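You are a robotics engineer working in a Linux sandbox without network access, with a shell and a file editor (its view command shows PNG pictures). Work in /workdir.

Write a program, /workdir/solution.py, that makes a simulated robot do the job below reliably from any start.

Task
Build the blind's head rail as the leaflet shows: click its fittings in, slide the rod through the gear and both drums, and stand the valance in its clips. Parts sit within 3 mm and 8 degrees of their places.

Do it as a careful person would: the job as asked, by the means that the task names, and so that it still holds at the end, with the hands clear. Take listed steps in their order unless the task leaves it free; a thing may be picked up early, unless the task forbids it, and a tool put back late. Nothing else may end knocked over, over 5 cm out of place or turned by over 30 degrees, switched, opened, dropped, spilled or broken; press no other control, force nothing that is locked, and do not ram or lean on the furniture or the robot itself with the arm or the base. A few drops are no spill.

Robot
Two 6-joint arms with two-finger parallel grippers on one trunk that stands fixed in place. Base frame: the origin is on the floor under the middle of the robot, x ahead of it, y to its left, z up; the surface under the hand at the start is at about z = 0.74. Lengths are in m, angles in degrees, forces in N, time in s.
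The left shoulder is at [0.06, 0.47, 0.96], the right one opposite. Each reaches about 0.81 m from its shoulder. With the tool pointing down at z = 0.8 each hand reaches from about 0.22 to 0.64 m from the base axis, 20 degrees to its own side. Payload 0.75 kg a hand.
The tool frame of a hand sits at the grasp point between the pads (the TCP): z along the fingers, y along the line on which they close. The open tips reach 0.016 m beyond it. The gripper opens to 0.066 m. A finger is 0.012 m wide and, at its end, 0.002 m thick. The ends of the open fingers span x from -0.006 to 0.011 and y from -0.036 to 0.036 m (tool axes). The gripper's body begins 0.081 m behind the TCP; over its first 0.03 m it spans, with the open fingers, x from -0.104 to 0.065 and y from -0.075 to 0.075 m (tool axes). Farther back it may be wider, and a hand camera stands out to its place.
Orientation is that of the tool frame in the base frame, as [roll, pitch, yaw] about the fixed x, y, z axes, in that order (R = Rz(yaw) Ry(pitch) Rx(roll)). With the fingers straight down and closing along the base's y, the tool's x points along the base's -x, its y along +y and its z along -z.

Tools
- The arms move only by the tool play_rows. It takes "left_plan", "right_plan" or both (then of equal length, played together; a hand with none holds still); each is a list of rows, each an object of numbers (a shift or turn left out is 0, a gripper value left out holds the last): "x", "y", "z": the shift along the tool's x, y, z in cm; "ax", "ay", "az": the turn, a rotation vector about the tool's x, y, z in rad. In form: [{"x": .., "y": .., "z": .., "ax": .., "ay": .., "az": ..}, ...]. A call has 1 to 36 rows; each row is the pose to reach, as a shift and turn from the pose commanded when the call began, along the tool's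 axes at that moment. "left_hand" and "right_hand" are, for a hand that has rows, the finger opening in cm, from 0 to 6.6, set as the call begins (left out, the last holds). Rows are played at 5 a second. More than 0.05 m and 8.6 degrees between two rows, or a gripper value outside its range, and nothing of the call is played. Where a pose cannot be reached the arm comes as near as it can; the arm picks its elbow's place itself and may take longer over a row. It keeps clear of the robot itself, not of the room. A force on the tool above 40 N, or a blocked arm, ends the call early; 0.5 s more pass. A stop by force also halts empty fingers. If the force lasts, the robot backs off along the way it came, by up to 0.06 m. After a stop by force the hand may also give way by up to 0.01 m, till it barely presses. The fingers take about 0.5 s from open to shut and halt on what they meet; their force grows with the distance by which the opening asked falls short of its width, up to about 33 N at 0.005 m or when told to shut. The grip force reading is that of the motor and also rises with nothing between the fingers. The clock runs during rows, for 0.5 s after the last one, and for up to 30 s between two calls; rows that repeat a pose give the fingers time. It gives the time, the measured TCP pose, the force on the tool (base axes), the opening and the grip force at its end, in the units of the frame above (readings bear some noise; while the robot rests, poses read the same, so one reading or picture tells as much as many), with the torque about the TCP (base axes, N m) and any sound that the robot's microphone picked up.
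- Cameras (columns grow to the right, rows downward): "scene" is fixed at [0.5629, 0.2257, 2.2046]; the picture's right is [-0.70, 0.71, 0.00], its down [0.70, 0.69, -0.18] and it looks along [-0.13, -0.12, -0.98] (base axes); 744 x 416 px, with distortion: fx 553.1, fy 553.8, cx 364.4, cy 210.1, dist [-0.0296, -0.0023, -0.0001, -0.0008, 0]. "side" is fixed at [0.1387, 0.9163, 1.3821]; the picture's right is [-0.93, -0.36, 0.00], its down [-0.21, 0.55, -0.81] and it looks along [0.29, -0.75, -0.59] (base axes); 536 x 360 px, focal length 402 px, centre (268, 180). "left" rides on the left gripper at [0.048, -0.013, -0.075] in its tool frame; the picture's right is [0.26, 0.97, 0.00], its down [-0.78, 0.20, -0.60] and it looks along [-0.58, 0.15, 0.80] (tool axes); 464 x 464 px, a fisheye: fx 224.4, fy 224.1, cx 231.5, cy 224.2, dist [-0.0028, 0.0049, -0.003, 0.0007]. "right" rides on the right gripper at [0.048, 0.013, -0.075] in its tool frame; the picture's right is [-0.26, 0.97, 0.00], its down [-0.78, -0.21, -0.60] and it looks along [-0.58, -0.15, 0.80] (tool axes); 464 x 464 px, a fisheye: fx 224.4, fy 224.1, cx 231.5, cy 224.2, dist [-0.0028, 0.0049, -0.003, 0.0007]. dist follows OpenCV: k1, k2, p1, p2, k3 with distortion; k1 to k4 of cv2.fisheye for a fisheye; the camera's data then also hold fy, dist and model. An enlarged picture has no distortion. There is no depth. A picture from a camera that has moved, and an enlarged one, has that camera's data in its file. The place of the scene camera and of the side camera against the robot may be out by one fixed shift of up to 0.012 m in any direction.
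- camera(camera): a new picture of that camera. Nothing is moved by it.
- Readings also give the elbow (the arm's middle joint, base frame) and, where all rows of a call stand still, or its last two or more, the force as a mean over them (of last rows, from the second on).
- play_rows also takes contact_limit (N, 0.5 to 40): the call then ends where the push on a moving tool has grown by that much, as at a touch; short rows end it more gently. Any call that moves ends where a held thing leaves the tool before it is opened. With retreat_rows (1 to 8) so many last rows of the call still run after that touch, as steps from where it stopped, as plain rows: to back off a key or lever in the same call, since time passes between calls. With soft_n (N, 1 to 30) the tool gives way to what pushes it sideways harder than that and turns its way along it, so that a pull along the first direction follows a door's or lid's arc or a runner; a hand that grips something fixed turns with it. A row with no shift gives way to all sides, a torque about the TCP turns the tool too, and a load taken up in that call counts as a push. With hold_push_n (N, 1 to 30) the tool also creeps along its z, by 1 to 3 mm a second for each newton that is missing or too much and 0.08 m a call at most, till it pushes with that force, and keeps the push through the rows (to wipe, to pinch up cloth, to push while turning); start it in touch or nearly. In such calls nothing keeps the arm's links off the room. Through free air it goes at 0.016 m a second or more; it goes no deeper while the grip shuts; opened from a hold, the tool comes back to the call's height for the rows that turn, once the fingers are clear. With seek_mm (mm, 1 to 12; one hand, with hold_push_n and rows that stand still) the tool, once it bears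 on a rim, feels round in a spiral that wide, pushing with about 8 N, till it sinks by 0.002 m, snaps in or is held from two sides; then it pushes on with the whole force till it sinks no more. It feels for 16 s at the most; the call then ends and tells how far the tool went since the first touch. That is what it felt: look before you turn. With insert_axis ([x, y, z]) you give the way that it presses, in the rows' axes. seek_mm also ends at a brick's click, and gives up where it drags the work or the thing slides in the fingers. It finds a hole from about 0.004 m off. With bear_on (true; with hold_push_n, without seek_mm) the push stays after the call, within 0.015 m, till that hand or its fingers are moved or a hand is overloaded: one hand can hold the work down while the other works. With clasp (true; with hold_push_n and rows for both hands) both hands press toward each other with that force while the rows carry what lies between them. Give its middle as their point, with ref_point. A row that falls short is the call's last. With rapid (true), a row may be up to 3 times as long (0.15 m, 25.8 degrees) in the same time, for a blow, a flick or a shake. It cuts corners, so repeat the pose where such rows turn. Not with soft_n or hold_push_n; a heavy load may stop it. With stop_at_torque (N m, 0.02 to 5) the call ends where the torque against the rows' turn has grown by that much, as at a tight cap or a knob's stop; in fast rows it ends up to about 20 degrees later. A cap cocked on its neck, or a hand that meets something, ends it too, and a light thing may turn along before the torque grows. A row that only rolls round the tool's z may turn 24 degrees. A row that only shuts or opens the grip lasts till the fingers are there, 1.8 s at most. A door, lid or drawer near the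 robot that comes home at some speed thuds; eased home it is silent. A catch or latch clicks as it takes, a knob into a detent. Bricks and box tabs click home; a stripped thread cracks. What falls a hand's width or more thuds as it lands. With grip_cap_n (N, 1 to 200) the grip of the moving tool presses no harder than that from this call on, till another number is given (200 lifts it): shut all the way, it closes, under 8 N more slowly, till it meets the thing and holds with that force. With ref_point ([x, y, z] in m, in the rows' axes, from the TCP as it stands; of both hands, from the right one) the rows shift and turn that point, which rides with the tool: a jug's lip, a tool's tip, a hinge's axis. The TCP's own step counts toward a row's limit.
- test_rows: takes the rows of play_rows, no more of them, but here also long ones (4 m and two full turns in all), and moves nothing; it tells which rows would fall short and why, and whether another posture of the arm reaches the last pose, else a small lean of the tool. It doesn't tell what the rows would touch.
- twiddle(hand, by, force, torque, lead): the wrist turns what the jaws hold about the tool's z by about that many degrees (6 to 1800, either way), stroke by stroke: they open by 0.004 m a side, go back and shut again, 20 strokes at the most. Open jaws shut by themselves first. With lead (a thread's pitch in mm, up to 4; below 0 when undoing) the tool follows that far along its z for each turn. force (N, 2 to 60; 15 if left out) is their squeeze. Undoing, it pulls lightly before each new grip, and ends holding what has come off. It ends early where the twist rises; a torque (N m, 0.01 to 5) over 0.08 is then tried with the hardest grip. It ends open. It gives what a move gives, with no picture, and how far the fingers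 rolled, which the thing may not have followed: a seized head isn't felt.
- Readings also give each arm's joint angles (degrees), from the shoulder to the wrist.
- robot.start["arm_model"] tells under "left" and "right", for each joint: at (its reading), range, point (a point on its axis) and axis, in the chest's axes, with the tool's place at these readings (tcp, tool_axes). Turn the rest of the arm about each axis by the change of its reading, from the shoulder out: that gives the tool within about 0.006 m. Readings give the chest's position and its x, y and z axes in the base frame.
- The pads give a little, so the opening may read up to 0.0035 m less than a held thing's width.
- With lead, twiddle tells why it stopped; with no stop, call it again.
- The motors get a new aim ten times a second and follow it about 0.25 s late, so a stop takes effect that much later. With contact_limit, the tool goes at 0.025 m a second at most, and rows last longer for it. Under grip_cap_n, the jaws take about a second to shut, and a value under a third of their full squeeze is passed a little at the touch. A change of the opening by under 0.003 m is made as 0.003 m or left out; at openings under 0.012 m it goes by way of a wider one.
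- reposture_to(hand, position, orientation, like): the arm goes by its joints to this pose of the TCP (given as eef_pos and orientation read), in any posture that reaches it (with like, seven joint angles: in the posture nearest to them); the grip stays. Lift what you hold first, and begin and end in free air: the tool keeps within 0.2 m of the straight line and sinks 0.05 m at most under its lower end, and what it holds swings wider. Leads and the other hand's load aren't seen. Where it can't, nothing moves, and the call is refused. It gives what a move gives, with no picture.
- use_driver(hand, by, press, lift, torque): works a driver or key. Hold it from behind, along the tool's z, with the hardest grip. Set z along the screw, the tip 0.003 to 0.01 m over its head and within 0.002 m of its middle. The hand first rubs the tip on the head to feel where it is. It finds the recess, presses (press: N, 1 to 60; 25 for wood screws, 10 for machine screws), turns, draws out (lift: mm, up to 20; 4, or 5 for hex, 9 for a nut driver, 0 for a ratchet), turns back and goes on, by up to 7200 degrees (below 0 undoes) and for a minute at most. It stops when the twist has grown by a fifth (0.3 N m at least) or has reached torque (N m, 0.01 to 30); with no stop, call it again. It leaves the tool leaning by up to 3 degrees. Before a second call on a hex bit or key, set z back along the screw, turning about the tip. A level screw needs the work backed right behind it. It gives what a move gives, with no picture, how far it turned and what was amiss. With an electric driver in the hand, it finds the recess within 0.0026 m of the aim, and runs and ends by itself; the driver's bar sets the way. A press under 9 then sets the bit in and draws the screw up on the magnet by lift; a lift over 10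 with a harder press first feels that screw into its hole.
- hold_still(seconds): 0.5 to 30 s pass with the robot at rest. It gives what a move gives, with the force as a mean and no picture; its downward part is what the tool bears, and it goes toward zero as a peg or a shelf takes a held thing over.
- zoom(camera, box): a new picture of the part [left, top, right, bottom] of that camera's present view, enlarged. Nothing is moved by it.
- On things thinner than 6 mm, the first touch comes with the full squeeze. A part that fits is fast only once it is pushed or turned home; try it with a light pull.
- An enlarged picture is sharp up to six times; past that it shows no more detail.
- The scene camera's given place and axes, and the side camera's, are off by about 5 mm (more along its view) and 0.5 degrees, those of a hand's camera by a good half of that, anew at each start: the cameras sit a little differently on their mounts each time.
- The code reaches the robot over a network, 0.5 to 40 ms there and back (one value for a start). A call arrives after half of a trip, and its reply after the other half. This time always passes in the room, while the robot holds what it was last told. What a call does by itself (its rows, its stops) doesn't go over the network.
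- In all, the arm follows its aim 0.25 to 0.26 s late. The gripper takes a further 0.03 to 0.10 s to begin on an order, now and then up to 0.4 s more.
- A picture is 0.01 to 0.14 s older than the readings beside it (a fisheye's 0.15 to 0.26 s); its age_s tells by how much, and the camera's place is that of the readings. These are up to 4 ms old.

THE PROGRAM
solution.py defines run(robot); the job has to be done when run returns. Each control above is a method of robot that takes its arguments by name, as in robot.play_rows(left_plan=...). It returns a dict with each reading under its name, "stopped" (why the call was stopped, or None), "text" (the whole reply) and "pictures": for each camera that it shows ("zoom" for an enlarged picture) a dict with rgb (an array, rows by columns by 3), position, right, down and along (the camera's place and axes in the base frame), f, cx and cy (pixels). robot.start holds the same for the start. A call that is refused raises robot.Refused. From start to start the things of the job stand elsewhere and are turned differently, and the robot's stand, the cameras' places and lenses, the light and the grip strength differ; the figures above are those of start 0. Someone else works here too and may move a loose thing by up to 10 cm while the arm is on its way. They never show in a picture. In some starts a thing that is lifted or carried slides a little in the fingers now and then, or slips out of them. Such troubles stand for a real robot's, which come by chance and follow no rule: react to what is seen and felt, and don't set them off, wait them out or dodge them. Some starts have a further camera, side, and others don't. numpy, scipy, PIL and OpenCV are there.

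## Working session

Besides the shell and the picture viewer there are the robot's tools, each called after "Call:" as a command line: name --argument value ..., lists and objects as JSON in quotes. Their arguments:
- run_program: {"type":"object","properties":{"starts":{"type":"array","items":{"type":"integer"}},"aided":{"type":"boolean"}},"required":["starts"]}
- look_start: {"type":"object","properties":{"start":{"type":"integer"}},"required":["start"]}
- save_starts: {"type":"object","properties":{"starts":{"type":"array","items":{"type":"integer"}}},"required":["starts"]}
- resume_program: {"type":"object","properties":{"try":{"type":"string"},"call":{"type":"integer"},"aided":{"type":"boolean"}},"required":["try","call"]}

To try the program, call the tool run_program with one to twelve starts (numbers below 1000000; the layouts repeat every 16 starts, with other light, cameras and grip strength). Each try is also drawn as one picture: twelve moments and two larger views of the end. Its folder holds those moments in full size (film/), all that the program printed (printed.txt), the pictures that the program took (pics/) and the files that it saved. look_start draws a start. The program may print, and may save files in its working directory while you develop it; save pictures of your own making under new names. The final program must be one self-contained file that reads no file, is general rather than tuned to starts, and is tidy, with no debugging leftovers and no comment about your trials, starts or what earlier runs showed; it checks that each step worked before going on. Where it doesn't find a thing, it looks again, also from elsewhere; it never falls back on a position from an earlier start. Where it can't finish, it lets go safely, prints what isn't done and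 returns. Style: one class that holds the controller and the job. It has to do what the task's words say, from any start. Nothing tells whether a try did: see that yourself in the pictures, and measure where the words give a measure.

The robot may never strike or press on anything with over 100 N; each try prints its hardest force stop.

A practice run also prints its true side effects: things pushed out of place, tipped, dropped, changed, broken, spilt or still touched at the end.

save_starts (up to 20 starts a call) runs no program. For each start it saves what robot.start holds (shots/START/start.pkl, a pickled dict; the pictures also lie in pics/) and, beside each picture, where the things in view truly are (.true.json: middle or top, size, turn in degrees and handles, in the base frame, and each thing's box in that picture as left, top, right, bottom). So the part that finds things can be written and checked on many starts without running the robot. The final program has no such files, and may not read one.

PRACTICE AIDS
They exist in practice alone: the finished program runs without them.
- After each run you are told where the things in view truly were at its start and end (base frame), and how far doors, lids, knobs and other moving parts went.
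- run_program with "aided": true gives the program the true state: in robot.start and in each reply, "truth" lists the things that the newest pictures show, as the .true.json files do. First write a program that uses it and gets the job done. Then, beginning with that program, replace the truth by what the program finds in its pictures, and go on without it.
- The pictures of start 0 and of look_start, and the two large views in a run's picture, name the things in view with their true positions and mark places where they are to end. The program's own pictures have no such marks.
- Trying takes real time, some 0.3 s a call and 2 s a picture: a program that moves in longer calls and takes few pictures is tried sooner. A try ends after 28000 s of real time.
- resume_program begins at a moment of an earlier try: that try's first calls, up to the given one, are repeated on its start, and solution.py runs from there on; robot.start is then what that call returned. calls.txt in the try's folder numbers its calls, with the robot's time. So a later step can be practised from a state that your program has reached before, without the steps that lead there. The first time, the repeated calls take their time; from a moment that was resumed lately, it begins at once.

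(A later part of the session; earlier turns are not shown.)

```bash
cd /workdir && wc -l src/*.py && cat src/r_job.py
```

```text
   220 src/a_geom.py
   221 src/b_fit.py
    85 src/c_arm.py
   274 src/d_shapes.py
   192 src/e_find.py
   162 src/m_class.py
   176 src/n_know.py
   187 src/o_see.py
   197 src/p_plan.py
   136 src/q_moves.py
   289 src/r_job.py
    86 src/y_run.py
  2225 total

    # ------------------------------------------------------------ lowering parts into the rail

    def seats(self, step):
        """The poses in the room that count as this step's seat."""
        yaws = (0,) if step.kind in (CLIP, VALANCE) else (0, 180)
        rolls = range(-15, 16, 5) if step.kind.rolls else (0,)
        seat = self.place(self.rail) @ shift(z=DRUM_DROP * (step.kind is DRUM)) @ step.seat
        return [seat @ turn(Z, yaw) @ turn(X, roll) for yaw in yaws for roll in rolls]

    def offset(self, thing, base, seat):
        """How far the thing's middle is from this seat on the base, in mm along the base's axes."""
        centre = thing.kind.body.centre
        return (apply(self.relative(thing, base), centre) - apply(seat, centre)) / MM

    def click_home(self, arm, thing, base, seat):
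        """Presses the held thing down ever harder till it clicks.

        An end plate looks alike either way up but clicks only one way, so one that is down in silence is upside down.
        """
        clicks = self.clicks
        for force in (22, 30, 36):
            self.bear_down(arm, force, self.middle_of(thing))
            self.ease(arm)
            if self.clicks > clicks:
                return
        if thing.kind is PLATE and self.offset(thing, base, seat)[2] < 1.5:
            thing.frame, arm.way_back.frame = (frame @ PLATE.twins[1] for frame in (thing.frame, arm.way_back.frame))
            self.loosen(base, (2, 2, 0, 0, 0, 0.5))
            raise RuntimeError('it does not click this way up')

    def insert(self, thing, leg, base, gates, clicks=False):
        """Lowers the held thing onto the base gate by gate, lets go, and tells whether it shows in its seat.

        Where it catches, it is lifted, measured anew and tried again; from the top, if it has turned in the fingers.
        """
        arm, seat, before = leg.arm, inverse(self.place(base)) @ leg.frame, self.clicks

        def goal(along, aside, height):
            return self.place(base) @ shift(along, aside * np.sign(seat[1, 1]), height) @ seat @ inverse(thing.frame)

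        def reached():
            return self.offset(thing, base, seat)[2]

        def passes(height, aside, feel, last):
            self.glide(arm, goal(feel[0], feel[1] + aside, height + 5), 8 * MM, thing.frame[:3, 3])
            self.check_hold(arm)
            self.look(arm, [thing, base], None if thing.kind.long else self.middle_of(thing) - 0.015 * Z)
            if np.linalg.norm(gap(goal(0, 0, 0), self.place(arm))[3:]) > 10 * DEG:
                return False
            self.sink(arm, goal(feel[0], feel[1] + aside, -1 if last else height - 6), 3 * MM, thing.frame[:3, 3])
            if not (last or aside) and reached() > height - 3:
                self.trace(arm, [goal(feel[0], across, height - 6) for across in SWEEP], thing.frame[:3, 3])
                return reached() < height - 4.3
            if not (last and clicks):
                return reached() < (3 if last else height - 2.5)
            if reached() < 6 and self.clicks == before:
                self.click_home(arm, thing, base, seat)
            return reached() < 6 and self.clicks > before

        self.go_to(arm, goal(0, gates[0][1], 0))
        if not self.look(arm, [base, thing])[0]:
            raise RuntimeError(f'the {base.kind.name} is not where it was')
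        stage, misses = 0, [0] * len(gates)
        while stage < len(gates):
            if passes(*gates[stage], 1.2 * np.array(FEELERS[misses[stage]]), stage == len(gates) - 1):
                stage += 1
                continue
            misses[stage] += 1
            if misses[stage] == len(FEELERS):
                raise RuntimeError(f'the {thing.kind.name} does not go in')
            if reached() > gates[stage][0] + 4.5:
                stage = 0
            self.loosen(base, (1, 1, 0, 0, 0, 0.2))
            self.loosen(thing, (1, 0.1, 1, 0.5, 0.1 / thing.kind.body.radius, 0.5), TIP[:3, 3])
        self.let_go(arm, leg.release)
        self.loosen(base, (0.5, 0.5, 0, 0, 0, 0.15))
        seat = shift(z=-DRUM_DROP * (thing.kind is DRUM)) @ seat
        self.restate(thing, base, seat, (1, 0.5, 0.5, 1, 0.3, 0.2) if thing.kind.long else (1, 1, 1.5, 2, 2, 2))
        self.rise(arm)
        return self.look(arm, [base, thing], None if thing.kind.long else self.middle_of(thing))[1]

    def bring(self, thing, leg, goals):
        """Takes the thing leg by leg until it is held for the last one, and gives that leg."""
        for _ in range(14):
            if thing.parent not in self.arms:
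                self.pick(thing, leg)
            elif leg.final:
                return leg
            elif leg.hangs:
                self.insert(thing, leg, self.thing_of(BOARD), FIN_GATES)
            else:
                self.put_down(thing, leg)
            if self.disturbed:
                self.survey()
            leg = self.next_leg(thing, goals())
            if leg is None:
                break
        raise RuntimeError(f'no way was found to bring the {thing.kind.name} on')

    def make_room(self, thing, goals):
        """Puts the loose things that stand in this one's way aside, until there is a way."""
        blockers, sweep = self.in_the_way(thing, goals)
        for other in blockers:
            places = self.places_aside(other, sweep)
            leg = self.next_leg(other, places) if places else None
            if leg:
                self.put_down(other, self.bring(other, leg, lambda: places))
                if self.next_leg(thing, goals):
                    return

    def choose(self, step):
        """The loose thing that is easiest to bring to this step's seat, and the first leg of its way."""
        loose = [thing for thing in self.things if thing.kind is step.kind and thing.step is None]
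        for remedy in (lambda thing: thing.lost and self.search(thing), self.search,
                       lambda thing: self.make_room(thing, self.seats(step))):
            for thing in loose:
                remedy(thing)
            ways = [(thing, self.next_leg(thing, self.seats(step))) for thing in loose if not thing.lost]
            if any(leg for _, leg in ways):
                return min((way for way in ways if way[1]), key=lambda way: way[1].cost)
        raise RuntimeError(f'no way was found to bring {step.name} to its place')

    def fit_part(self, step):
        """Brings a part to its seat. A click tells that it is home; of those that don't click, a last look does."""
        thing, leg = self.choose(step)
        shown = self.insert(thing, self.bring(thing, leg, lambda: self.seats(step)), self.rail, step.gates, step.clicks)
        if thing.kind is VALANCE:
            thing.lost = not self.watch_end(thing)
        elif not (step.clicks or shown):
            middle = self.middle_of(thing)
            thing.lost = not self.look(self.hover_over(middle), [self.rail, thing], middle)[1]
        if not step.clicks and (thing.lost or np.linalg.norm(self.offset(thing, self.rail, step.seat)) > 2.2):
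            raise RuntimeError(f'{step.name} is not in its place')
        thing.step = step

    # ------------------------------------------------------------ the rod

    def rod_tip(self, rod):
        """How far along the rail the rod's front end is, in mm."""
        return apply(self.relative(rod, self.rail), ROD_TIP * MM * X)[0] / MM

    def easiest(self, arm, ways, but=()):
        """The index of the easiest of these ways for the shut hand; a way is a list of poses that it goes through."""
        costs, obstacles = self.posture_cost(arm, ways).sum(1), self.obstacles(but)
        for k in np.argsort(costs):
            if np.isfinite(costs[k]) and min(hand_room(shift(z=4) @ tool, 0, obstacles) for tool in ways[k]) > 2 * MM:
                return k
        raise RuntimeError(f'the {arm.name} hand finds no room at the rail')

    def press(self, arm, tools, force):
        """Comes down on the rail with shut fingers, in the easiest of these poses, and stays there with this force."""
        tool = tools[self.easiest(arm, self.place(self.rail) @ tools[:, None])]
        self.go_to(arm, self.place(self.rail) @ tool, alone=False)
        self.locate_rail(arm)
        self.glide(arm, shift(z=15) @ self.place(self.rail) @ tool, opening=0)
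        self.sink(arm, shift(z=-1) @ self.place(self.rail) @ tool, 4 * MM)
        self.bear_down(arm, force, apply(self.place(arm), TIP[:3, 3]))

    def hold_rail(self, arm):
        """Holds the light rail down on the table, so that the rod doesn't drag it along."""
        if not arm.bearing:
            self.press(arm, RAIL_HOLDS, 15)

    def locate_rail(self, arm):
        """Measures the rail anew, with the parts in it, which show best how far it has slid lengthwise."""
        self.loosen(self.rail, (1.5, 4, 0, 0, 0, 0.3))
        if not self.look(arm, [self.rail], more=5)[0]:
            self.rail.lost = True
            raise RuntimeError('the head rail is not where it was')

    def slide(self, arm, tip, feel=(0, 0), step=6 * MM):
        """Moves the held rod along the holes' axis till its front end is this far along. Gives how far it got."""
        rod = arm.held
        roll = rotvec(self.relative(rod, self.rail)[:3, :3])[0] / DEG
        frame = self.place(self.rail) @ shift(tip - ROD_TIP, feel[0], ROD_AXIS + feel[1]) @ turn(X, roll)
        self.glide(arm, frame @ inverse(rod.frame), step, apply(rod.frame, ROD_TIP * MM * X))
        return self.rod_tip(rod)

    def watch_rod(self, arm):
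        """Measures the held rod against the rail. The fingers hide its front end, so the other hand looks too."""
        rod = arm.held
        self.loosen(self.rail, (0.5, 1.5, 0, 0, 0, 0.15))
        self.loosen(rod, (0.3, 0.1, 0.3, 0.1, 0.3, 0.2), TIP[:3, 3])
        self.look(arm, [rod, self.rail])
        self.look(self.other(arm), [rod, self.rail], apply(self.place(rod), (0.15, 0, 0)))

    @staticmethod
    def creep(advance, hole, until):
        """Feels the rod into a drum and on, in short steps: a hard push on a stuck rod would unlatch the fittings."""
        reached = advance(hole - 4, (0, 0))
        for feel in 1.7 * np.array(FEELERS * 3):
            if reached < hole + 3:
                advance(hole - 10, feel)
                reached = hole - 1
            while True:
                before, reached = reached, advance(min(reached + 10, until), feel)
                if reached > until - 7:
                    return
                if reached < before + 4.5:
                    break
        raise RuntimeError('the tilt rod sticks at a drum')

    def thread(self, arm):
        """Slides the held rod through the gear under the other hand's eye, then, the rail held, through a drum."""
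        rod, (gear, drum, _) = arm.held, HOLES
        for feel in 2 * np.array(FEELERS):
            self.slide(arm, gear - 10)
            self.watch_rod(arm)
            for tip in (gear - 4, gear + 12):
                self.slide(arm, tip, feel, 3 * MM)
            self.watch_rod(arm)
            if self.rod_tip(rod) > gear + 6:
                break
        else:
            raise RuntimeError('the tilt rod catches at the gear')
        self.slide(arm, drum - 15)
        self.watch_rod(arm)
        self.hold_rail(self.other(arm))
        self.creep(lambda tip, feel: self.slide(arm, tip, feel, 4 * MM), drum,
                   gear - 20 + ROD_TIP - (inverse(rod.frame) @ TIP)[0, 3] / MM)

    def start_rod(self, rod):
        """Takes the rod and slides it in from the left till the fingers are at the gear, or else draws it out again."""
        if rod.lost:
            self.search(rod)
        lined_up = self.place(self.rail) @ shift(HOLES[0] - 15 - ROD_TIP, 0, ROD_AXIS)
        leg = self.plan(rod, [lined_up @ turn(X, roll) for roll in range(-45, 46, 15)])
        if leg is None:
            raise RuntimeError('no way was found to bring the tilt rod to the gear')
        self.pick(rod, leg)
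        arm, other = leg.arm, self.other(leg.arm)
        self.go_to(arm, leg.frame @ inverse(rod.frame))
        self.go_to(other, self.viewpoint(other, apply(self.place(self.rail), (-0.2, 0, 0))), alone=False)
        self.locate_rail(other)
        self.check_hold(arm)
        self.look(other, [rod, self.rail])
        try:
            self.slide(arm, HOLES[0] - 15)
            self.thread(arm)
        finally:
            tip = self.rod_tip(rod)
            if tip > HOLES[1] + 60:
                self.ease(arm)
                self.let_go(arm, 0.02)
                self.restate(rod, self.rail, shift(tip - ROD_TIP, 0, ROD_AXIS), (2, 1, 1, 0, 1, 1))
            else:
                self.slide(arm, HOLES[0] - 15)

    def push_rod(self, rod, home):
        """Pushes the rod's rear end with shut fingers till its front end stops at the cord lock.

        The soft arm falls behind its aim where the rod stops, and runs on to its aim if it has slipped past the rod.
        """
        arm, start = self.arms[0], self.rod_tip(rod) - 20

        def behind(tip, aside=0.0, up=0.0):
            return self.place(self.rail) @ shift(tip - 2 * ROD_TIP, aside, ROD_AXIS + up)

        def push(tip, feel=(0, 0)):
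            self.glide(arm, behind(tip, *feel) @ way, 4 * MM)
            return (inverse(behind(0)) @ self.place(arm) @ inverse(way))[0, 3] / MM

        way = ROD_PUSHES[self.easiest(arm, np.array([behind(start), behind(home)]) @ ROD_PUSHES[:, None], [rod])]
        self.hold_rail(self.other(arm))
        self.go_to(arm, behind(start) @ way, alone=False)
        self.look(arm, [rod, self.rail])
        aside = apply(self.relative(rod, self.rail), -ROD_TIP * MM * X)[1] / MM
        self.glide(arm, behind(start, aside, 20) @ way, opening=0)
        self.sink(arm, behind(start, aside) @ way, 5 * MM)
        push(start + 22, (aside, 0))
        self.creep(push, HOLES[2], HOLES[2] + 35)
        push(home - 20)
        self.look(arm, [self.rail, self.thing_of(GEAR)], more=0)
        reached = push(home + 5)
        push(reached - 10)
        self.rise(arm)
        if not home - 3 < reached < home + 2.5:
            raise RuntimeError('the tilt rod does not go all the way in')

    def fit_rod(self, step):
        rod = self.thing_of(ROD)
        if rod.parent is not self.rail:
            self.start_rod(rod)
        self.push_rod(rod, step.seat[0, 3] / MM + ROD_TIP)
        self.restate(rod, self.rail, step.seat, (1, 0.5, 0.5, 0, 0.2, 0.2))
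        self.rise(self.arms[1])
        self.locate_rail(self.arms[0])
        rod.step = step
```

```bash
cd /workdir && cat src/m_class.py src/n_know.py src/o_see.py
```

```text
# ---------------------------------------------------------------- the job

JOINT_PLAY = np.array([0.04, 0.04, 0.05, 0.08, 0.08, 0.1]) * DEG
ARM_DOUBT = np.concatenate([np.array([1.6, 0.8, 0.8, 3, 3, 3]) * DEG, JOINT_PLAY, (3, 3, 3, 0.3, 0.3, 0) * DOUBT_UNITS])
FEELERS = [(0, 0), (0, 0), (1, 0), (-1, 0), (0, 1), (0, -1)]        # where to aim, try after try, at a gap
SWEEP = 2.5 * np.sin(np.linspace(0, 2 * math.pi, 21))               # mm across a gap, while bearing on its rim
# A view is: metres along the rail, reach, height, and the hand's roll, pitch and spin.
CALIBRATION_VIEWS = [(-0.2, 0.42, 0.24, 0, 0, 0), (0, 0.52, 0.19, -20, -15, -130), (-0.1, 0.36, 0.17, 20, -25, -40),
                     (-0.25, 0.5, 0.16, 15, 10, 60), (-0.05, 0.45, 0.18, -15, -20, 150)]


class HeadRailJob:
    """Drives both arms, keeps track of where everything is, and builds the head rail."""

    def __init__(self, robot):
        self.robot, self.clicks, self.mishaps, self.target, self.disturbed = robot, 0, [], DOWN, False
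        self.covariance, self.nodes = np.zeros((0, 0)), []
        self.arms = [Record(name=name, side=side, at=self.grow(ARM_DOUBT), errors=np.zeros(18), joints=np.zeros(6),
                            chain=arm_chain(robot.start['arm_model'][name], robot.start['chest position']),
                            drag=FRICTION.copy(), opening=OPEN, held=None, gripped=0, parked=False, bearing=False,
                            finger_views=0, lens=robot.start['pictures'][name])
                     for name, side in (('left', 1), ('right', -1))]
        self.read(robot.start)
        for arm in self.arms:
            mount = inverse(arm.reading) @ camera_pose(robot.start['pictures'][arm.name])
            arm.camera = self.add_node(mount, arm, (3, 3, 3, 0.3, 0.3, 0.3))
        self.scene = self.add_node(pose(robot.start['pictures']['scene']['position'], np.array([-Y, -X, -Z]).T), None,
                                   (7, 7, 10, 0.5, 0.5, 0.5))
        somewhere = pose((0.35, 0.15, TABLE))
        self.things = [self.add_node(somewhere, None, np.zeros(6), kind=kind, lost=True, step=None, found=1)
                       for kind in [RAIL, BOARD, REST, LEAFLET, ROD, VALANCE, *FITTINGS] for _ in range(kind.count)]
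        self.rail = self.thing_of(RAIL)

    # ------------------------------------------------------------ driving the arms

    def read(self, reply):
        """Takes in a reply's readings; the joint angles are sharpened by the finer reading of the tool's pose."""
        weight = np.array([1 / (0.05 * MM)] * 3 + [1 / (0.04 * DEG)] * 3)
        for arm in self.arms:
            if arm.name + '_eef_pos' in reply:
                axes = Rotation.from_euler('xyz', reply[arm.name + '_orientation'], degrees=True).as_matrix()
                arm.reading = pose(reply[arm.name + '_eef_pos'], axes)
                q = np.array(reply[arm.name + '_joint angles'])[USED_JOINTS] * arm.chain.signs * DEG
                rates = joint_rates(arm.chain, q, arm.reading[:3, 3]) * weight[:, None]
                miss = gap(arm.reading, forward(arm.chain, q)) * weight
                self.note_joints(arm, q + np.linalg.solve(rates.T @ rates + np.eye(6) * weight[3] ** 2, rates.T @ miss))
                arm.width = reply[arm.name + '_grip_width']
        heard = ' '.join(line for line in reply['text'].splitlines() if line.startswith('heard'))
        self.clicks += heard.count('snap') - heard.count('pop')
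        return reply

    def take_over(self, arm):
        """Sets the arm's aim to where it stands, so that the commanded pose is known again."""
        arm.aim = arm.joints - sag(arm.chain, arm.joints)
        arm.command, like = forward(arm.chain, arm.aim), np.zeros(7)
        like[USED_JOINTS] = arm.aim * arm.chain.signs / DEG
        angles = Rotation.from_matrix(arm.command[:3, :3]).as_euler('xyz', degrees=True)
        try:
            self.read(self.robot.reposture_to(hand=arm.name, position=arm.command[:3, 3].tolist(),
                                              orientation=angles.tolist(), like=like.tolist()))
        except self.robot.Refused:
            arm.aim, arm.command = arm.joints, arm.reading

    def play(self, arm, aims, opening=None):
        """Sends the motors through these joint aims. Raises RuntimeError if the robot stops on the way."""
        steps, aim, command = [], arm.aim, arm.command
        for goal in aims:
            goal = np.clip(goal, arm.chain.low + 0.3 * DEG, arm.chain.high - 0.3 * DEG)
            count = 1
            while True:
                between = [aim + (goal - aim) * (k + 1) / count for k in range(count)]
                frames = [forward(arm.chain, q) for q in between]
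                moves = np.array([gap(b, a) for a, b in zip([command] + frames, frames)])
                excess = max(np.linalg.norm(moves[:, :3], axis=1).max() / 0.04,
                             np.linalg.norm(moves[:, 3:], axis=1).max() / (8 * DEG),
                             np.abs(goal - aim).max() / count / (10 * DEG))
                if excess <= 1:
                    break
                count = math.ceil(count * excess)
            steps += zip(between, frames)
            aim, command = goal, frames[-1]
        if opening is not None:
            arm.opening = min(max(opening, 0.0), OPEN)
        while steps:
            rows, back = [], inverse(arm.command)
            while steps and len(rows) < 36:
                step = gap(back @ steps[0][1], np.eye(4))
                if np.linalg.norm(step[3:]) > 165 * DEG:
                    break
                rows.append(dict(zip(('x', 'y', 'z', 'ax', 'ay', 'az'), (step * (100, 100, 100, 1, 1, 1)).tolist())))
                arm.aim, arm.command = steps.pop(0)
            order = {arm.name + '_plan': rows}
            if opening is not None:
                order[arm.name + '_hand'], opening = float(100 * arm.opening), None
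            reply = self.read(self.robot.play_rows(**order))
            stopped = reply['stopped'] or ('out of reach' in reply['text'] and 'out of reach')
            if stopped:
                if 'left the tool' in stopped:
                    arm.gripped = math.inf
                self.take_over(arm)
                raise RuntimeError(f'the {arm.name} arm was stopped: {stopped}')

    def follow(self, arm, path, opening=None, rest=1):
        """Moves through these joint readings, with each aim set ahead by the joint's friction and sag."""
        aims, before, lead, arm.bearing = [], arm.joints, np.zeros(6), False
        for q in path:
            lead = np.clip(lead + 8 * (q - before), -FRICTION, arm.drag)
            aims.append(q + lead - sag(arm.chain, q))
            before = q
        self.play(arm, aims + aims[-1:] * rest + [aims[-1] - lead], opening)

    def trace(self, arm, tools, point=None, opening=None):
        """Moves the tool through these poses, with most care for one of its points.

        The big joints stick, so those that would hardly move are left at rest and the wrist makes up for them.
        """
        path, start = self.joints_for(arm, np.array(tools)), arm.joints
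        short = gap(self.tool_at(arm, np.clip(path[-1], arm.chain.low, arm.chain.high)) @ TIP, tools[-1] @ TIP)[:3]
        if np.linalg.norm(short) > 5 * MM and tools[-1][2, 3] < self.place(arm)[2, 3] - 5 * MM:
            raise RuntimeError(f'the {arm.name} arm does not reach down there')
        rates = joint_rates(arm.chain, path[-1], apply(tools[-1], TIP[:3, 3] if point is None else point))
        idle = (np.arange(6) < 3) & (np.abs(path - start).max(0) * np.linalg.norm(rates[:3], axis=0) < 2 * MM)
        rates *= np.array([1, 1, 0.4, 0.03, 0.03, 0.1])[:, None]
        path[:, ~idle] += (path - start)[:, idle] @ (np.linalg.pinv(rates[:, ~idle]) @ rates[:, idle]).T
        path[:, idle] = start[idle]
        self.follow(arm, path, opening)
        if path[-1, 1] - start[1] > 1.5 * DEG and abs(path[-1, 1] - arm.joints[1]) < 0.45 * DEG:
            arm.drag[1] = np.clip(arm.drag[1] + 0.5 * (path[-1, 1] - arm.joints[1]), 0.4 * DEG, DEG)

    def glide(self, arm, tool, step=12 * MM, point=None, opening=None):
        """Moves the tool straight to this pose, by this much in each row and gently at the end."""
        here = self.place(arm)
        way = gap(tool, here)
        count = math.ceil(max(np.linalg.norm(way[:3]) / step, np.linalg.norm(way[3:]) / (5 * DEG), 1))
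        shares = (*(np.arange(1, count) / count), 1 - 0.3 / count, 1)
        self.trace(arm, [nudge(here, way * share) for share in shares], point, opening)

    def sink(self, arm, tool, step, point=None):
        """Lines the tool up over this pose, then lowers it plumb into it."""
        for _ in range(3):
            height = gap(self.place(arm), tool)[2]
            miss = self.joints_for(arm, pose(height * Z) @ tool) - arm.joints
            if np.abs(miss[[0, 2]] * (0.5, 0.4)).max() < 1.5 * MM and abs(miss[5]) < DEG:
                break
            self.trace(arm, [pose(height * Z) @ tool], point)
        heights = np.linspace(height, 0, math.ceil(abs(height) / step) + 1)
        self.trace(arm, [pose(up * Z) @ tool for up in heights], point)

    def set_fingers(self, arm, opening):
        self.play(arm, [arm.aim] * 3, opening)

    def bear_down(self, arm, force, point):
        """Builds up this downward force at a point, from where the arm stands. It stays till the arm is moved."""
        start = arm.joints - sag(arm.chain, arm.joints)
        torques = -force * joint_rates(arm.chain, arm.joints, point)[2]
        self.play(arm, [start + GIVE * torques * min(k / 5, 1) for k in range(1, 8)])
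        arm.bearing = True

    def ease(self, arm):
        self.follow(arm, [arm.joints], rest=0)

    # ------------------------------------------------------------ knowing where things are
    #
    # One Kalman filter holds the arms' joint errors, the cameras' places and the things' poses. Cameras and things
    # are nodes: each has a frame in its parent, which is the room (None), an arm's tool or another thing.

    def grow(self, spreads):
        """Adds independent errors to the filter and gives the index of the first."""
        at = len(self.covariance)
        self.covariance = np.pad(self.covariance, (0, len(spreads)))
        self.covariance[at:, at:] = np.diag(np.square(spreads))
        return at

    def add_node(self, frame, parent, doubt, **more):
        self.nodes.append(Record(at=self.grow(doubt * DOUBT_UNITS), frame=frame, parent=parent, **more))
        return self.nodes[-1]

    def loosen(self, node, doubt, pivot=None):
        """Allows for an unseen movement of this size: mm and degrees, in the parent's axes, about the pivot."""
        span, spread = slice(node.at, node.at + 6), np.diag(doubt * DOUBT_UNITS)
        if pivot is not None:
            spread[:3] += cross_matrix(pivot - node.frame[:3, 3]) @ spread[3:]
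        self.covariance[span, span] += spread @ spread.T

    def note_joints(self, arm, q):
        """Takes new joint readings. A joint that has moved has taken up its play anew."""
        kept = np.exp(-np.abs(q - arm.joints) / (3 * DEG))
        offsets, play, foot = np.split(arm.at + np.arange(15), [6, 12])
        arm.errors[6:12] *= kept
        self.covariance[play] *= kept[:, None]
        self.covariance[:, play] *= kept
        self.covariance[play, play] += (1 - kept ** 2) * JOINT_PLAY ** 2
        self.covariance[offsets, offsets] += np.abs(q - arm.joints) * (0.03 * DEG) ** 2
        self.covariance[foot, foot] += np.abs(q - arm.joints)[:5].sum() * (0.2 * MM) ** 2
        arm.joints = q

    @staticmethod
    def footing(arm):
        """How the whole arm stands apart from where it is said to."""
        return nudge(pose(arm.chain.shoulder), arm.errors[12:]) @ pose(-arm.chain.shoulder)

    def tool_at(self, arm, q):
        """Where the tool truly is at these joint readings."""
        return self.footing(arm) @ forward(arm.chain, q + arm.errors[:6] + arm.errors[6:12])

    def joints_for(self, arm, tools):
        """The joint readings at which the tool truly has these poses."""
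        return solve_joints(arm.chain, inverse(self.footing(arm)) @ tools) - arm.errors[:6] - arm.errors[6:12]

    def place(self, node):
        if node is None:
            return np.eye(4)
        if node in self.arms:
            return self.tool_at(node, node.joints)
        return self.place(node.parent) @ node.frame

    def rates(self, node, point):
        """How the filter's errors nudge a frame at this point that rides on the node."""
        out = np.zeros((6, len(self.covariance)))
        while node is not None and node not in self.arms:
            if node.at is not None:
                parent = self.place(node.parent)
                lever = apply(parent, node.frame[:3, 3]) - point
                out[:, node.at:node.at + 6] = np.kron(np.eye(2), parent[:3, :3])
                out[:3, node.at + 3:node.at + 6] = cross_matrix(lever) @ parent[:3, :3]
            node = node.parent
        if node is not None:
            out[:, node.at:node.at + 12] = np.tile(joint_rates(node.chain, node.joints + node.errors[:6], point), 2)
            out[:, node.at + 12:node.at + 18] = np.eye(6)
            out[:3, node.at + 15:node.at + 18] = cross_matrix(node.chain.shoulder - point)
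        return out

    def relative_rates(self, node, other):
        """How the filter's errors nudge the node as seen from the other one."""
        point = self.place(node)[:3, 3]
        return np.kron(np.eye(2), self.place(other)[:3, :3].T) @ (self.rates(node, point) - self.rates(other, point))

    def relative(self, node, other):
        return inverse(self.place(other)) @ self.place(node)

    def thing_of(self, kind):
        return next(thing for thing in self.things if thing.kind is kind)

    def middle_of(self, thing):
        return apply(self.place(thing), thing.kind.body.centre)

    def restate(self, thing, parent, frame, doubt, rates=None):
        """Gives the thing this pose in the parent; its errors are rates @ the filter's errors, plus the doubt."""
        span = slice(thing.at, thing.at + 6)
        rates = np.zeros((6, len(self.covariance))) if rates is None else rates
        thing.frame, thing.parent = frame, parent
        self.covariance[span] = rates @ self.covariance
        self.covariance[:, span] = self.covariance @ rates.T
        self.loosen(thing, doubt)

    def attach(self, thing, parent, doubt):
        """From now on the thing rides on this parent."""
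        self.restate(thing, parent, self.relative(thing, parent), doubt, self.relative_rates(thing, parent))

    def sighted(self, thing, camera, frame, doubt):
        """The camera has shown the thing lying on the table in this pose, so the camera's errors are in it."""
        middle = apply(frame, thing.kind.body.centre)
        ray, keep = middle - self.place(camera)[:3, 3], np.diag([1.0, 1, 1, 0, 0, 1])
        keep[:3, 2] -= ray / ray[2]
        self.restate(thing, None, frame, doubt, keep @ self.rates(camera, middle))
< truncated lines 268-275 >
...riance = (self.covariance + self.covariance.T) / 2
        for arm in self.arms:
            arm.errors += step[arm.at:arm.at + 18]
        for node in self.nodes:
            node.frame = nudge(node.frame, step[node.at:node.at + 6])

    # ------------------------------------------------------------ measuring in pictures

    def fingers(self, arm):
        return [Record(side=side, at=None, parent=arm, frame=pose(side * arm.width / 2 * Y), kind=Record(body=body))
                for side, body in zip((1, -1), FINGERS)]

    def screens(self, camera, but=()):
        """All that may hide a thing from this camera, as (body, pose in the room)."""
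        found = [(thing.kind.body, self.place(thing)) for thing in self.things if thing not in but and not thing.lost]
        for arm in self.arms:
            if camera.parent is arm:
                found.append((PALM, self.place(arm)))
                for finger, root in zip(self.fingers(arm), FINGER_ROOTS):
                    found += [(body, self.place(finger)) for body in (root, finger.kind.body)
                              if all(body is not thing.kind.body for thing in but)]
        return found + [(PLATFORM, np.eye(4))]

    def fit(self, picture, camera, things):
        """Fits these things together to the picture, within what the filter allows. Nothing is learnt yet."""
        back = inverse(self.place(camera))
        rates = np.vstack([self.relative_rates(thing, camera) for thing in things])
        floor = np.concatenate([np.repeat([0.12 * MM + 0.0006 * np.linalg.norm(self.relative(thing, camera)[:3, 3]),
                                           0.1 * MM / thing.kind.body.radius], 3) for thing in things]) ** 2
        sizes, axes = np.linalg.eigh(1.5 * rates @ self.covariance @ rates.T + np.diag(floor))
        items = [(thing.kind.body, back @ self.place(thing)) for thing in things]
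        fit = fit_edges(picture, items + [(body, back @ frame) for body, frame in self.screens(camera, things)],
                        len(things), axes * np.sqrt(sizes))
        if fit is not None:
            fit.rates, fit.floor = rates, floor
            fit.step = np.concatenate([gap(frame, item[1]) for frame, item in zip(fit.frames, items)])
        return fit

    def learn(self, fit, good):
        """Takes the fitted poses of the good things into the filter."""
        used = np.repeat(good, 6)
        information = fit.information * np.outer(used, used)
        soften = np.linalg.inv(np.eye(len(used)) + information * fit.floor)
        self.update(fit.rates, soften @ information, soften @ (fit.gradient * used + information @ fit.step))

    def in_view(self, picture, camera, thing):
        """How many pixels of this thing's edges the picture should show."""
        back = inverse(self.place(camera))
        items = [(thing.kind.body, self.place(thing))] + self.screens(camera, [thing])
        return 5 * edge_samples(picture, [(body, back @ frame) for body, frame in items], 0, 5.0, 400).weight.sum()

    def measure(self, picture, camera, things, least=0.3):
        """Measures these things together. Tells for each whether the picture shows it where it is expected.

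        Less is asked of the rod, whose shiny sides fade into what is behind them.
        """
        fit = self.fit(picture, camera, things)
        if fit is None:
            return np.zeros(len(things), bool)
        good = (fit.found > [least / 2 if thing.kind is ROD else least for thing in things]) & (fit.amount > 15)
        self.learn(fit, good)
        for thing, found in zip(things, fit.found):
            thing.found = found
        return good

    # ------------------------------------------------------------ looking

    def snap(self, camera, box=None):
        if box is None:
            return self.read(self.robot.camera(camera=camera))['pictures'][camera]
        return self.read(self.robot.zoom(camera=camera, box=[int(side) for side in box]))['pictures']['zoom']

    def close_up(self, arm, middle):
        """An enlarged picture from the hand's camera around this point."""
        point, size = apply(inverse(self.place(arm.camera)), middle), np.array(arm.lens['rgb'].shape[1::-1])
        part = size * np.clip(0.12 / np.linalg.norm(point), 0.2, 0.5)
        corner = np.clip(project(arm.lens, point) - part / 2, 0, size - part)
        return self.snap(arm.name, (*corner, *(corner + part)))

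    def look(self, arm, things, middle=None, more=3, least=0.3):
        """Measures these things, and some around them, with the hand's camera; enlarged if a middle is given."""
        picture = self.snap(arm.name) if middle is None else self.close_up(arm, middle)
        if not arm.held and arm.finger_views < 12:
            arm.finger_views += 1
            self.measure(picture, arm.camera, self.fingers(arm))
        others = [thing for thing in self.things if not (thing in things or thing.lost or thing.kind is LEAFLET)]
        shown = np.array([self.in_view(picture, arm.camera, thing) for thing in others])
        together = things + [others[k] for k in np.argsort(-shown)[:more] if shown[k] > 80]
        for thing in things:
            held = thing.parent in self.arms
            behind = [other for other in together if held and other is not thing and other.kind.long]
            self.notice_shift(self.without(picture, arm.camera, behind), arm.camera, thing)
        good = self.measure(picture, arm.camera, together, least) if together else []
        self.disturbed |= any(other.parent is None and other.found < 0.12 for other in together[len(things):])
        return good[:len(things)]

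    def without(self, picture, camera, things):
        """The picture with the edges of these things dulled, so that they aren't taken for another's."""
        fit, faint = self.fit(picture, camera, things) if things else None, prepare(picture)['faint'].copy()
        for frame, edges in zip(fit.frames, fit.samples) if fit else ():
            strokes = apply(frame, edges.points[:, None] + edges.along[:, None] * [[-2 * MM], [2 * MM]])
            cv2.polylines(faint, list(np.rint(project(picture, strokes)).astype(np.int32)), False, 300, 3)
        return dict(picture, faint=faint)

    def notice_shift(self, picture, camera, thing):
        """Lets the thing's pose go if the picture clearly shows it some way off: slid in the fingers, or pushed."""
        expected, before = self.fit(picture, camera, [thing]), self.covariance.copy()
        if expected is None or expected.amount[0] < 25:
            return
        spin = 0.2 / thing.kind.body.radius
        if thing.parent in self.arms:
            self.loosen(thing, (3, 0.2, 3, 0.5, 4 + spin / 2, 0.5), TIP[:3, 3])
        else:
            self.loosen(thing, (5, 5, 0, 0, 0, spin))
        moved = self.fit(picture, camera, [thing])
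        if (moved is not None and moved.found[0] > max(expected.found[0] + 0.08, 0.35)
                and moved.amount[0] > 0.7 * expected.amount[0]):
            self.learn(moved, [True])
        else:
            self.covariance = before

    def watch_end(self, valance):
        """Measures the valance on the rail lengthwise, by where its bright top ends. Tells whether that end shows."""
        arm, along = self.hover_over(apply(self.place(self.rail), (-0.18, -0.02, 0))), np.arange(-30, 30, 0.25)
        line = box((along - 225) * np.sign(valance.frame[0, 0]), (0,), (52,)) * MM
        end = apply(self.place(valance), line.mean(0))
        if not all(self.look(arm, [self.rail, valance], end)):
            return False
        picture = prepare(self.close_up(arm, end))
        pixels = project(picture, apply(self.relative(valance, arm.camera), line))
        light = np.log(sample(picture['smooth'], pixels).mean(1) + 4)
        steps = light[12:] - light[:-12]
        frame = shift(along[steps.argmax() + 6]) @ valance.frame
        self.restate(valance, self.rail, frame, (0.7, 0.3, 0.3, 0.5, 0.1, 0.1))
        return steps.max() > 0.25

    def calibrate(self, arm):
        """Looks at the work from several sides, which shows how far the arm is from its readings."""
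        for along, reach, height, roll, pitch, spin in CALIBRATION_VIEWS:
            facing = self.viewpoint(arm, apply(self.place(self.rail), (along * arm.side, 0, 0)), reach, height)
            self.go_to(arm, facing @ turn(Y, pitch) @ turn(X, -roll) @ turn(Z, spin))
            self.look(arm, [], more=10)

    # ------------------------------------------------------------ searching

    @staticmethod
    def viewpoint(arm, point, reach=0.55, height=0.15):
        """The pose in which the hand looks down on this point past its fingers, or toward it if it is out of reach."""
        x, y, _ = point - arm.chain.shoulder
        return (pose((*arm.chain.shoulder[:2], TABLE + height)) @ turn(Z, math.atan2(y, x) / DEG)
                @ pose(np.clip(math.hypot(x, y) + 0.03, 0.25, reach) * X) @ DOWN)

    def hover_over(self, point):
        """Brings the nearer hand's camera over this point, and gives that arm."""
        arm = self.arms[int(point[1] < 0)]
        self.go_to(arm, self.viewpoint(arm, point), None if arm.held else OPEN)
        return arm

    def scene_view(self, area):
        """The table from above, with this area of it taken in enlarged pictures."""
        whole = self.snap('scene')
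        camera, size = camera_pose(whole), np.array(whole['rgb'].shape[1::-1])
        grid = box(np.arange(*area[:2], 0.01), np.arange(*area[2:], 0.01), (TABLE + 0.01,))
        pixels = project(whole, apply(inverse(camera), grid))
        pixels, pictures = pixels[((pixels > 0) & (pixels < size)).all(1)], [whole]
        tile = size * min(GRAIN * whole['f'] / (camera[2, 3] - TABLE), 1)

        def corners(values, k):
            count = math.ceil((np.ptp(values) + 6) / (tile[k] - 6))
            return np.clip(np.linspace(values.min() - 3, values.max() + 3 - tile[k], count), 0, size[k] - tile[k])

        for top in corners(pixels[:, 1], 1) if len(pixels) else ():
            for left in corners(pixels[np.abs(pixels[:, 1] - top - tile[1] / 2) <= tile[1] / 2 + 4, 0], 0):
                pictures.append(self.snap('scene', (left, top, left + tile[0], top + tile[1])))
        return overhead([(picture, camera_pose(picture)) for picture in pictures], WORK_AREA)

    def take_note(self, thing, seen, camera):
        """Takes over a sighting. Of the poses that look alike, the one nearest to the thing's last is meant.

        A rod or valance that shows in line with one of its slots is in that slot.
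        """
        doubt = (2, 1, 0.1, 0.1, 0.1, 0.3) if seen.kind.long else (0.8, 0.8, 0.1, 0.1, 0.1, 2)
        twin = max(thing.kind.twins if thing.kind is PLATE else LEVEL,
                   key=lambda twin: np.trace((inverse(self.place(thing)) @ seen.frame @ twin)[:3, :3]))
        self.sighted(thing, camera, seen.frame @ twin, (2, 2, 3, 8, 8, 3) if seen.leaning else doubt)
        thing.lost = False
        for base, slot in ((self.thing_of(base), slot) for kind, base, slot in SLOTS if kind is thing.kind):
            ends = apply(inverse(slot) @ self.relative(thing, base), box((-0.12, 0.12), (0,), (0,)))
            if not base.lost and np.abs(ends[:, 1]).max() < 0.008:
                self.restate(thing, base, pose(ends[:, 0].mean() * X) @ slot, (4, 1.5, 0.3, 0.1, 0.2, 0.4))

    def refind(self, view, things, hidden):
        """Finds these things anew in the scene camera's view. Those that it doesn't show are left as they were."""
        things, known = list(things), self.obstacles(things + hidden)
        sightings = find_things(view, self.place(self.scene), [thing.kind for thing in things], known)
        pairs = [(np.linalg.norm(self.middle_of(thing) - apply(seen.frame, seen.kind.body.centre)), seen, thing)
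                 for seen in sightings for thing in things if thing.kind is seen.kind]
        while pairs:
            distance, seen, thing = min(pairs, key=lambda pair: pair[0])
            pairs = [pair for pair in pairs if pair[1] is not seen and pair[2] is not thing]
            if thing.lost or (0.008 < distance < 0.15 and seen.merit > 1.8):
                self.take_note(thing, seen, self.scene)

    def survey(self):
        """Takes both arms out of the way and finds all loose things with the scene camera, the large ones first."""
        for arm in self.arms:
            self.park(arm)
        view, rest = self.scene_view((0.17, 0.78, -0.42, 0.8)), self.thing_of(REST)
        first, self.disturbed = rest.lost, False
        self.refind(view, [self.rail, self.thing_of(BOARD), rest], self.things)
        for kind, _, frame in SLOTS[:2] if first and not rest.lost else ():
            self.restate(self.thing_of(kind), rest, frame, (1.5, 1.5, 0.3, 0.1, 0.2, 0.4))
            self.thing_of(kind).lost = False
        small = [thing for thing in self.things if thing.kind in FITTINGS and (thing.parent is None or thing.lost)]
        self.refind(view, [thing for thing in map(self.thing_of, (LEAFLET, ROD, VALANCE)) if thing.lost], small)
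        self.refind(view, small, [])

    def inspect(self, thing, spot):
        """Looks closely for the thing around this spot, in whatever way it may lie. Tells whether it is there.

        A thing whose place is known, but hidden from the hand's camera, is left as it is.
        """
        arm = self.hover_over(spot)
        if not thing.lost and self.in_view(arm.lens, arm.camera, thing) < 60:
            return True
        thing.lost = True
        self.look(arm, [])
        camera, reach = self.place(arm.camera), 0.12 + thing.kind.body.radius
        view = overhead([(self.snap(arm.name), camera), (self.close_up(arm, spot), camera)],
                        (spot[0] - reach, spot[0] + reach, spot[1] - reach, spot[1] + reach))
        for seen in find_things(view, camera_pose(view), [thing.kind], self.screens(arm.camera)):
            self.take_note(thing, seen, arm.camera)
            thing.lost = not self.look(arm, [thing], self.middle_of(thing), least=0.38)[0]
        return not thing.lost

    def search(self, thing):
        """Looks for the thing where it was last, then where the scene camera shows it, then all over the table.

        The scene camera is enough for a long thing, of which a hand's camera shows only a part.
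        """
        last = self.middle_of(thing) * (1, 1, 0) + TABLE * Z
        if not thing.kind.long and self.inspect(thing, last):
            return
        self.survey()
        if not thing.lost and (thing.kind.long or self.inspect(thing, self.middle_of(thing))):
            return
        spots = box((0.3, 0.46, 0.62), np.arange(-0.3, 0.6, 0.175), (TABLE,))
        if not any(self.inspect(thing, spot) for spot in spots[np.argsort(np.linalg.norm(spots - last, axis=1))]):
            self.survey()
            if thing.lost:
                raise RuntimeError(f'the {thing.kind.name} is nowhere to be seen')
```

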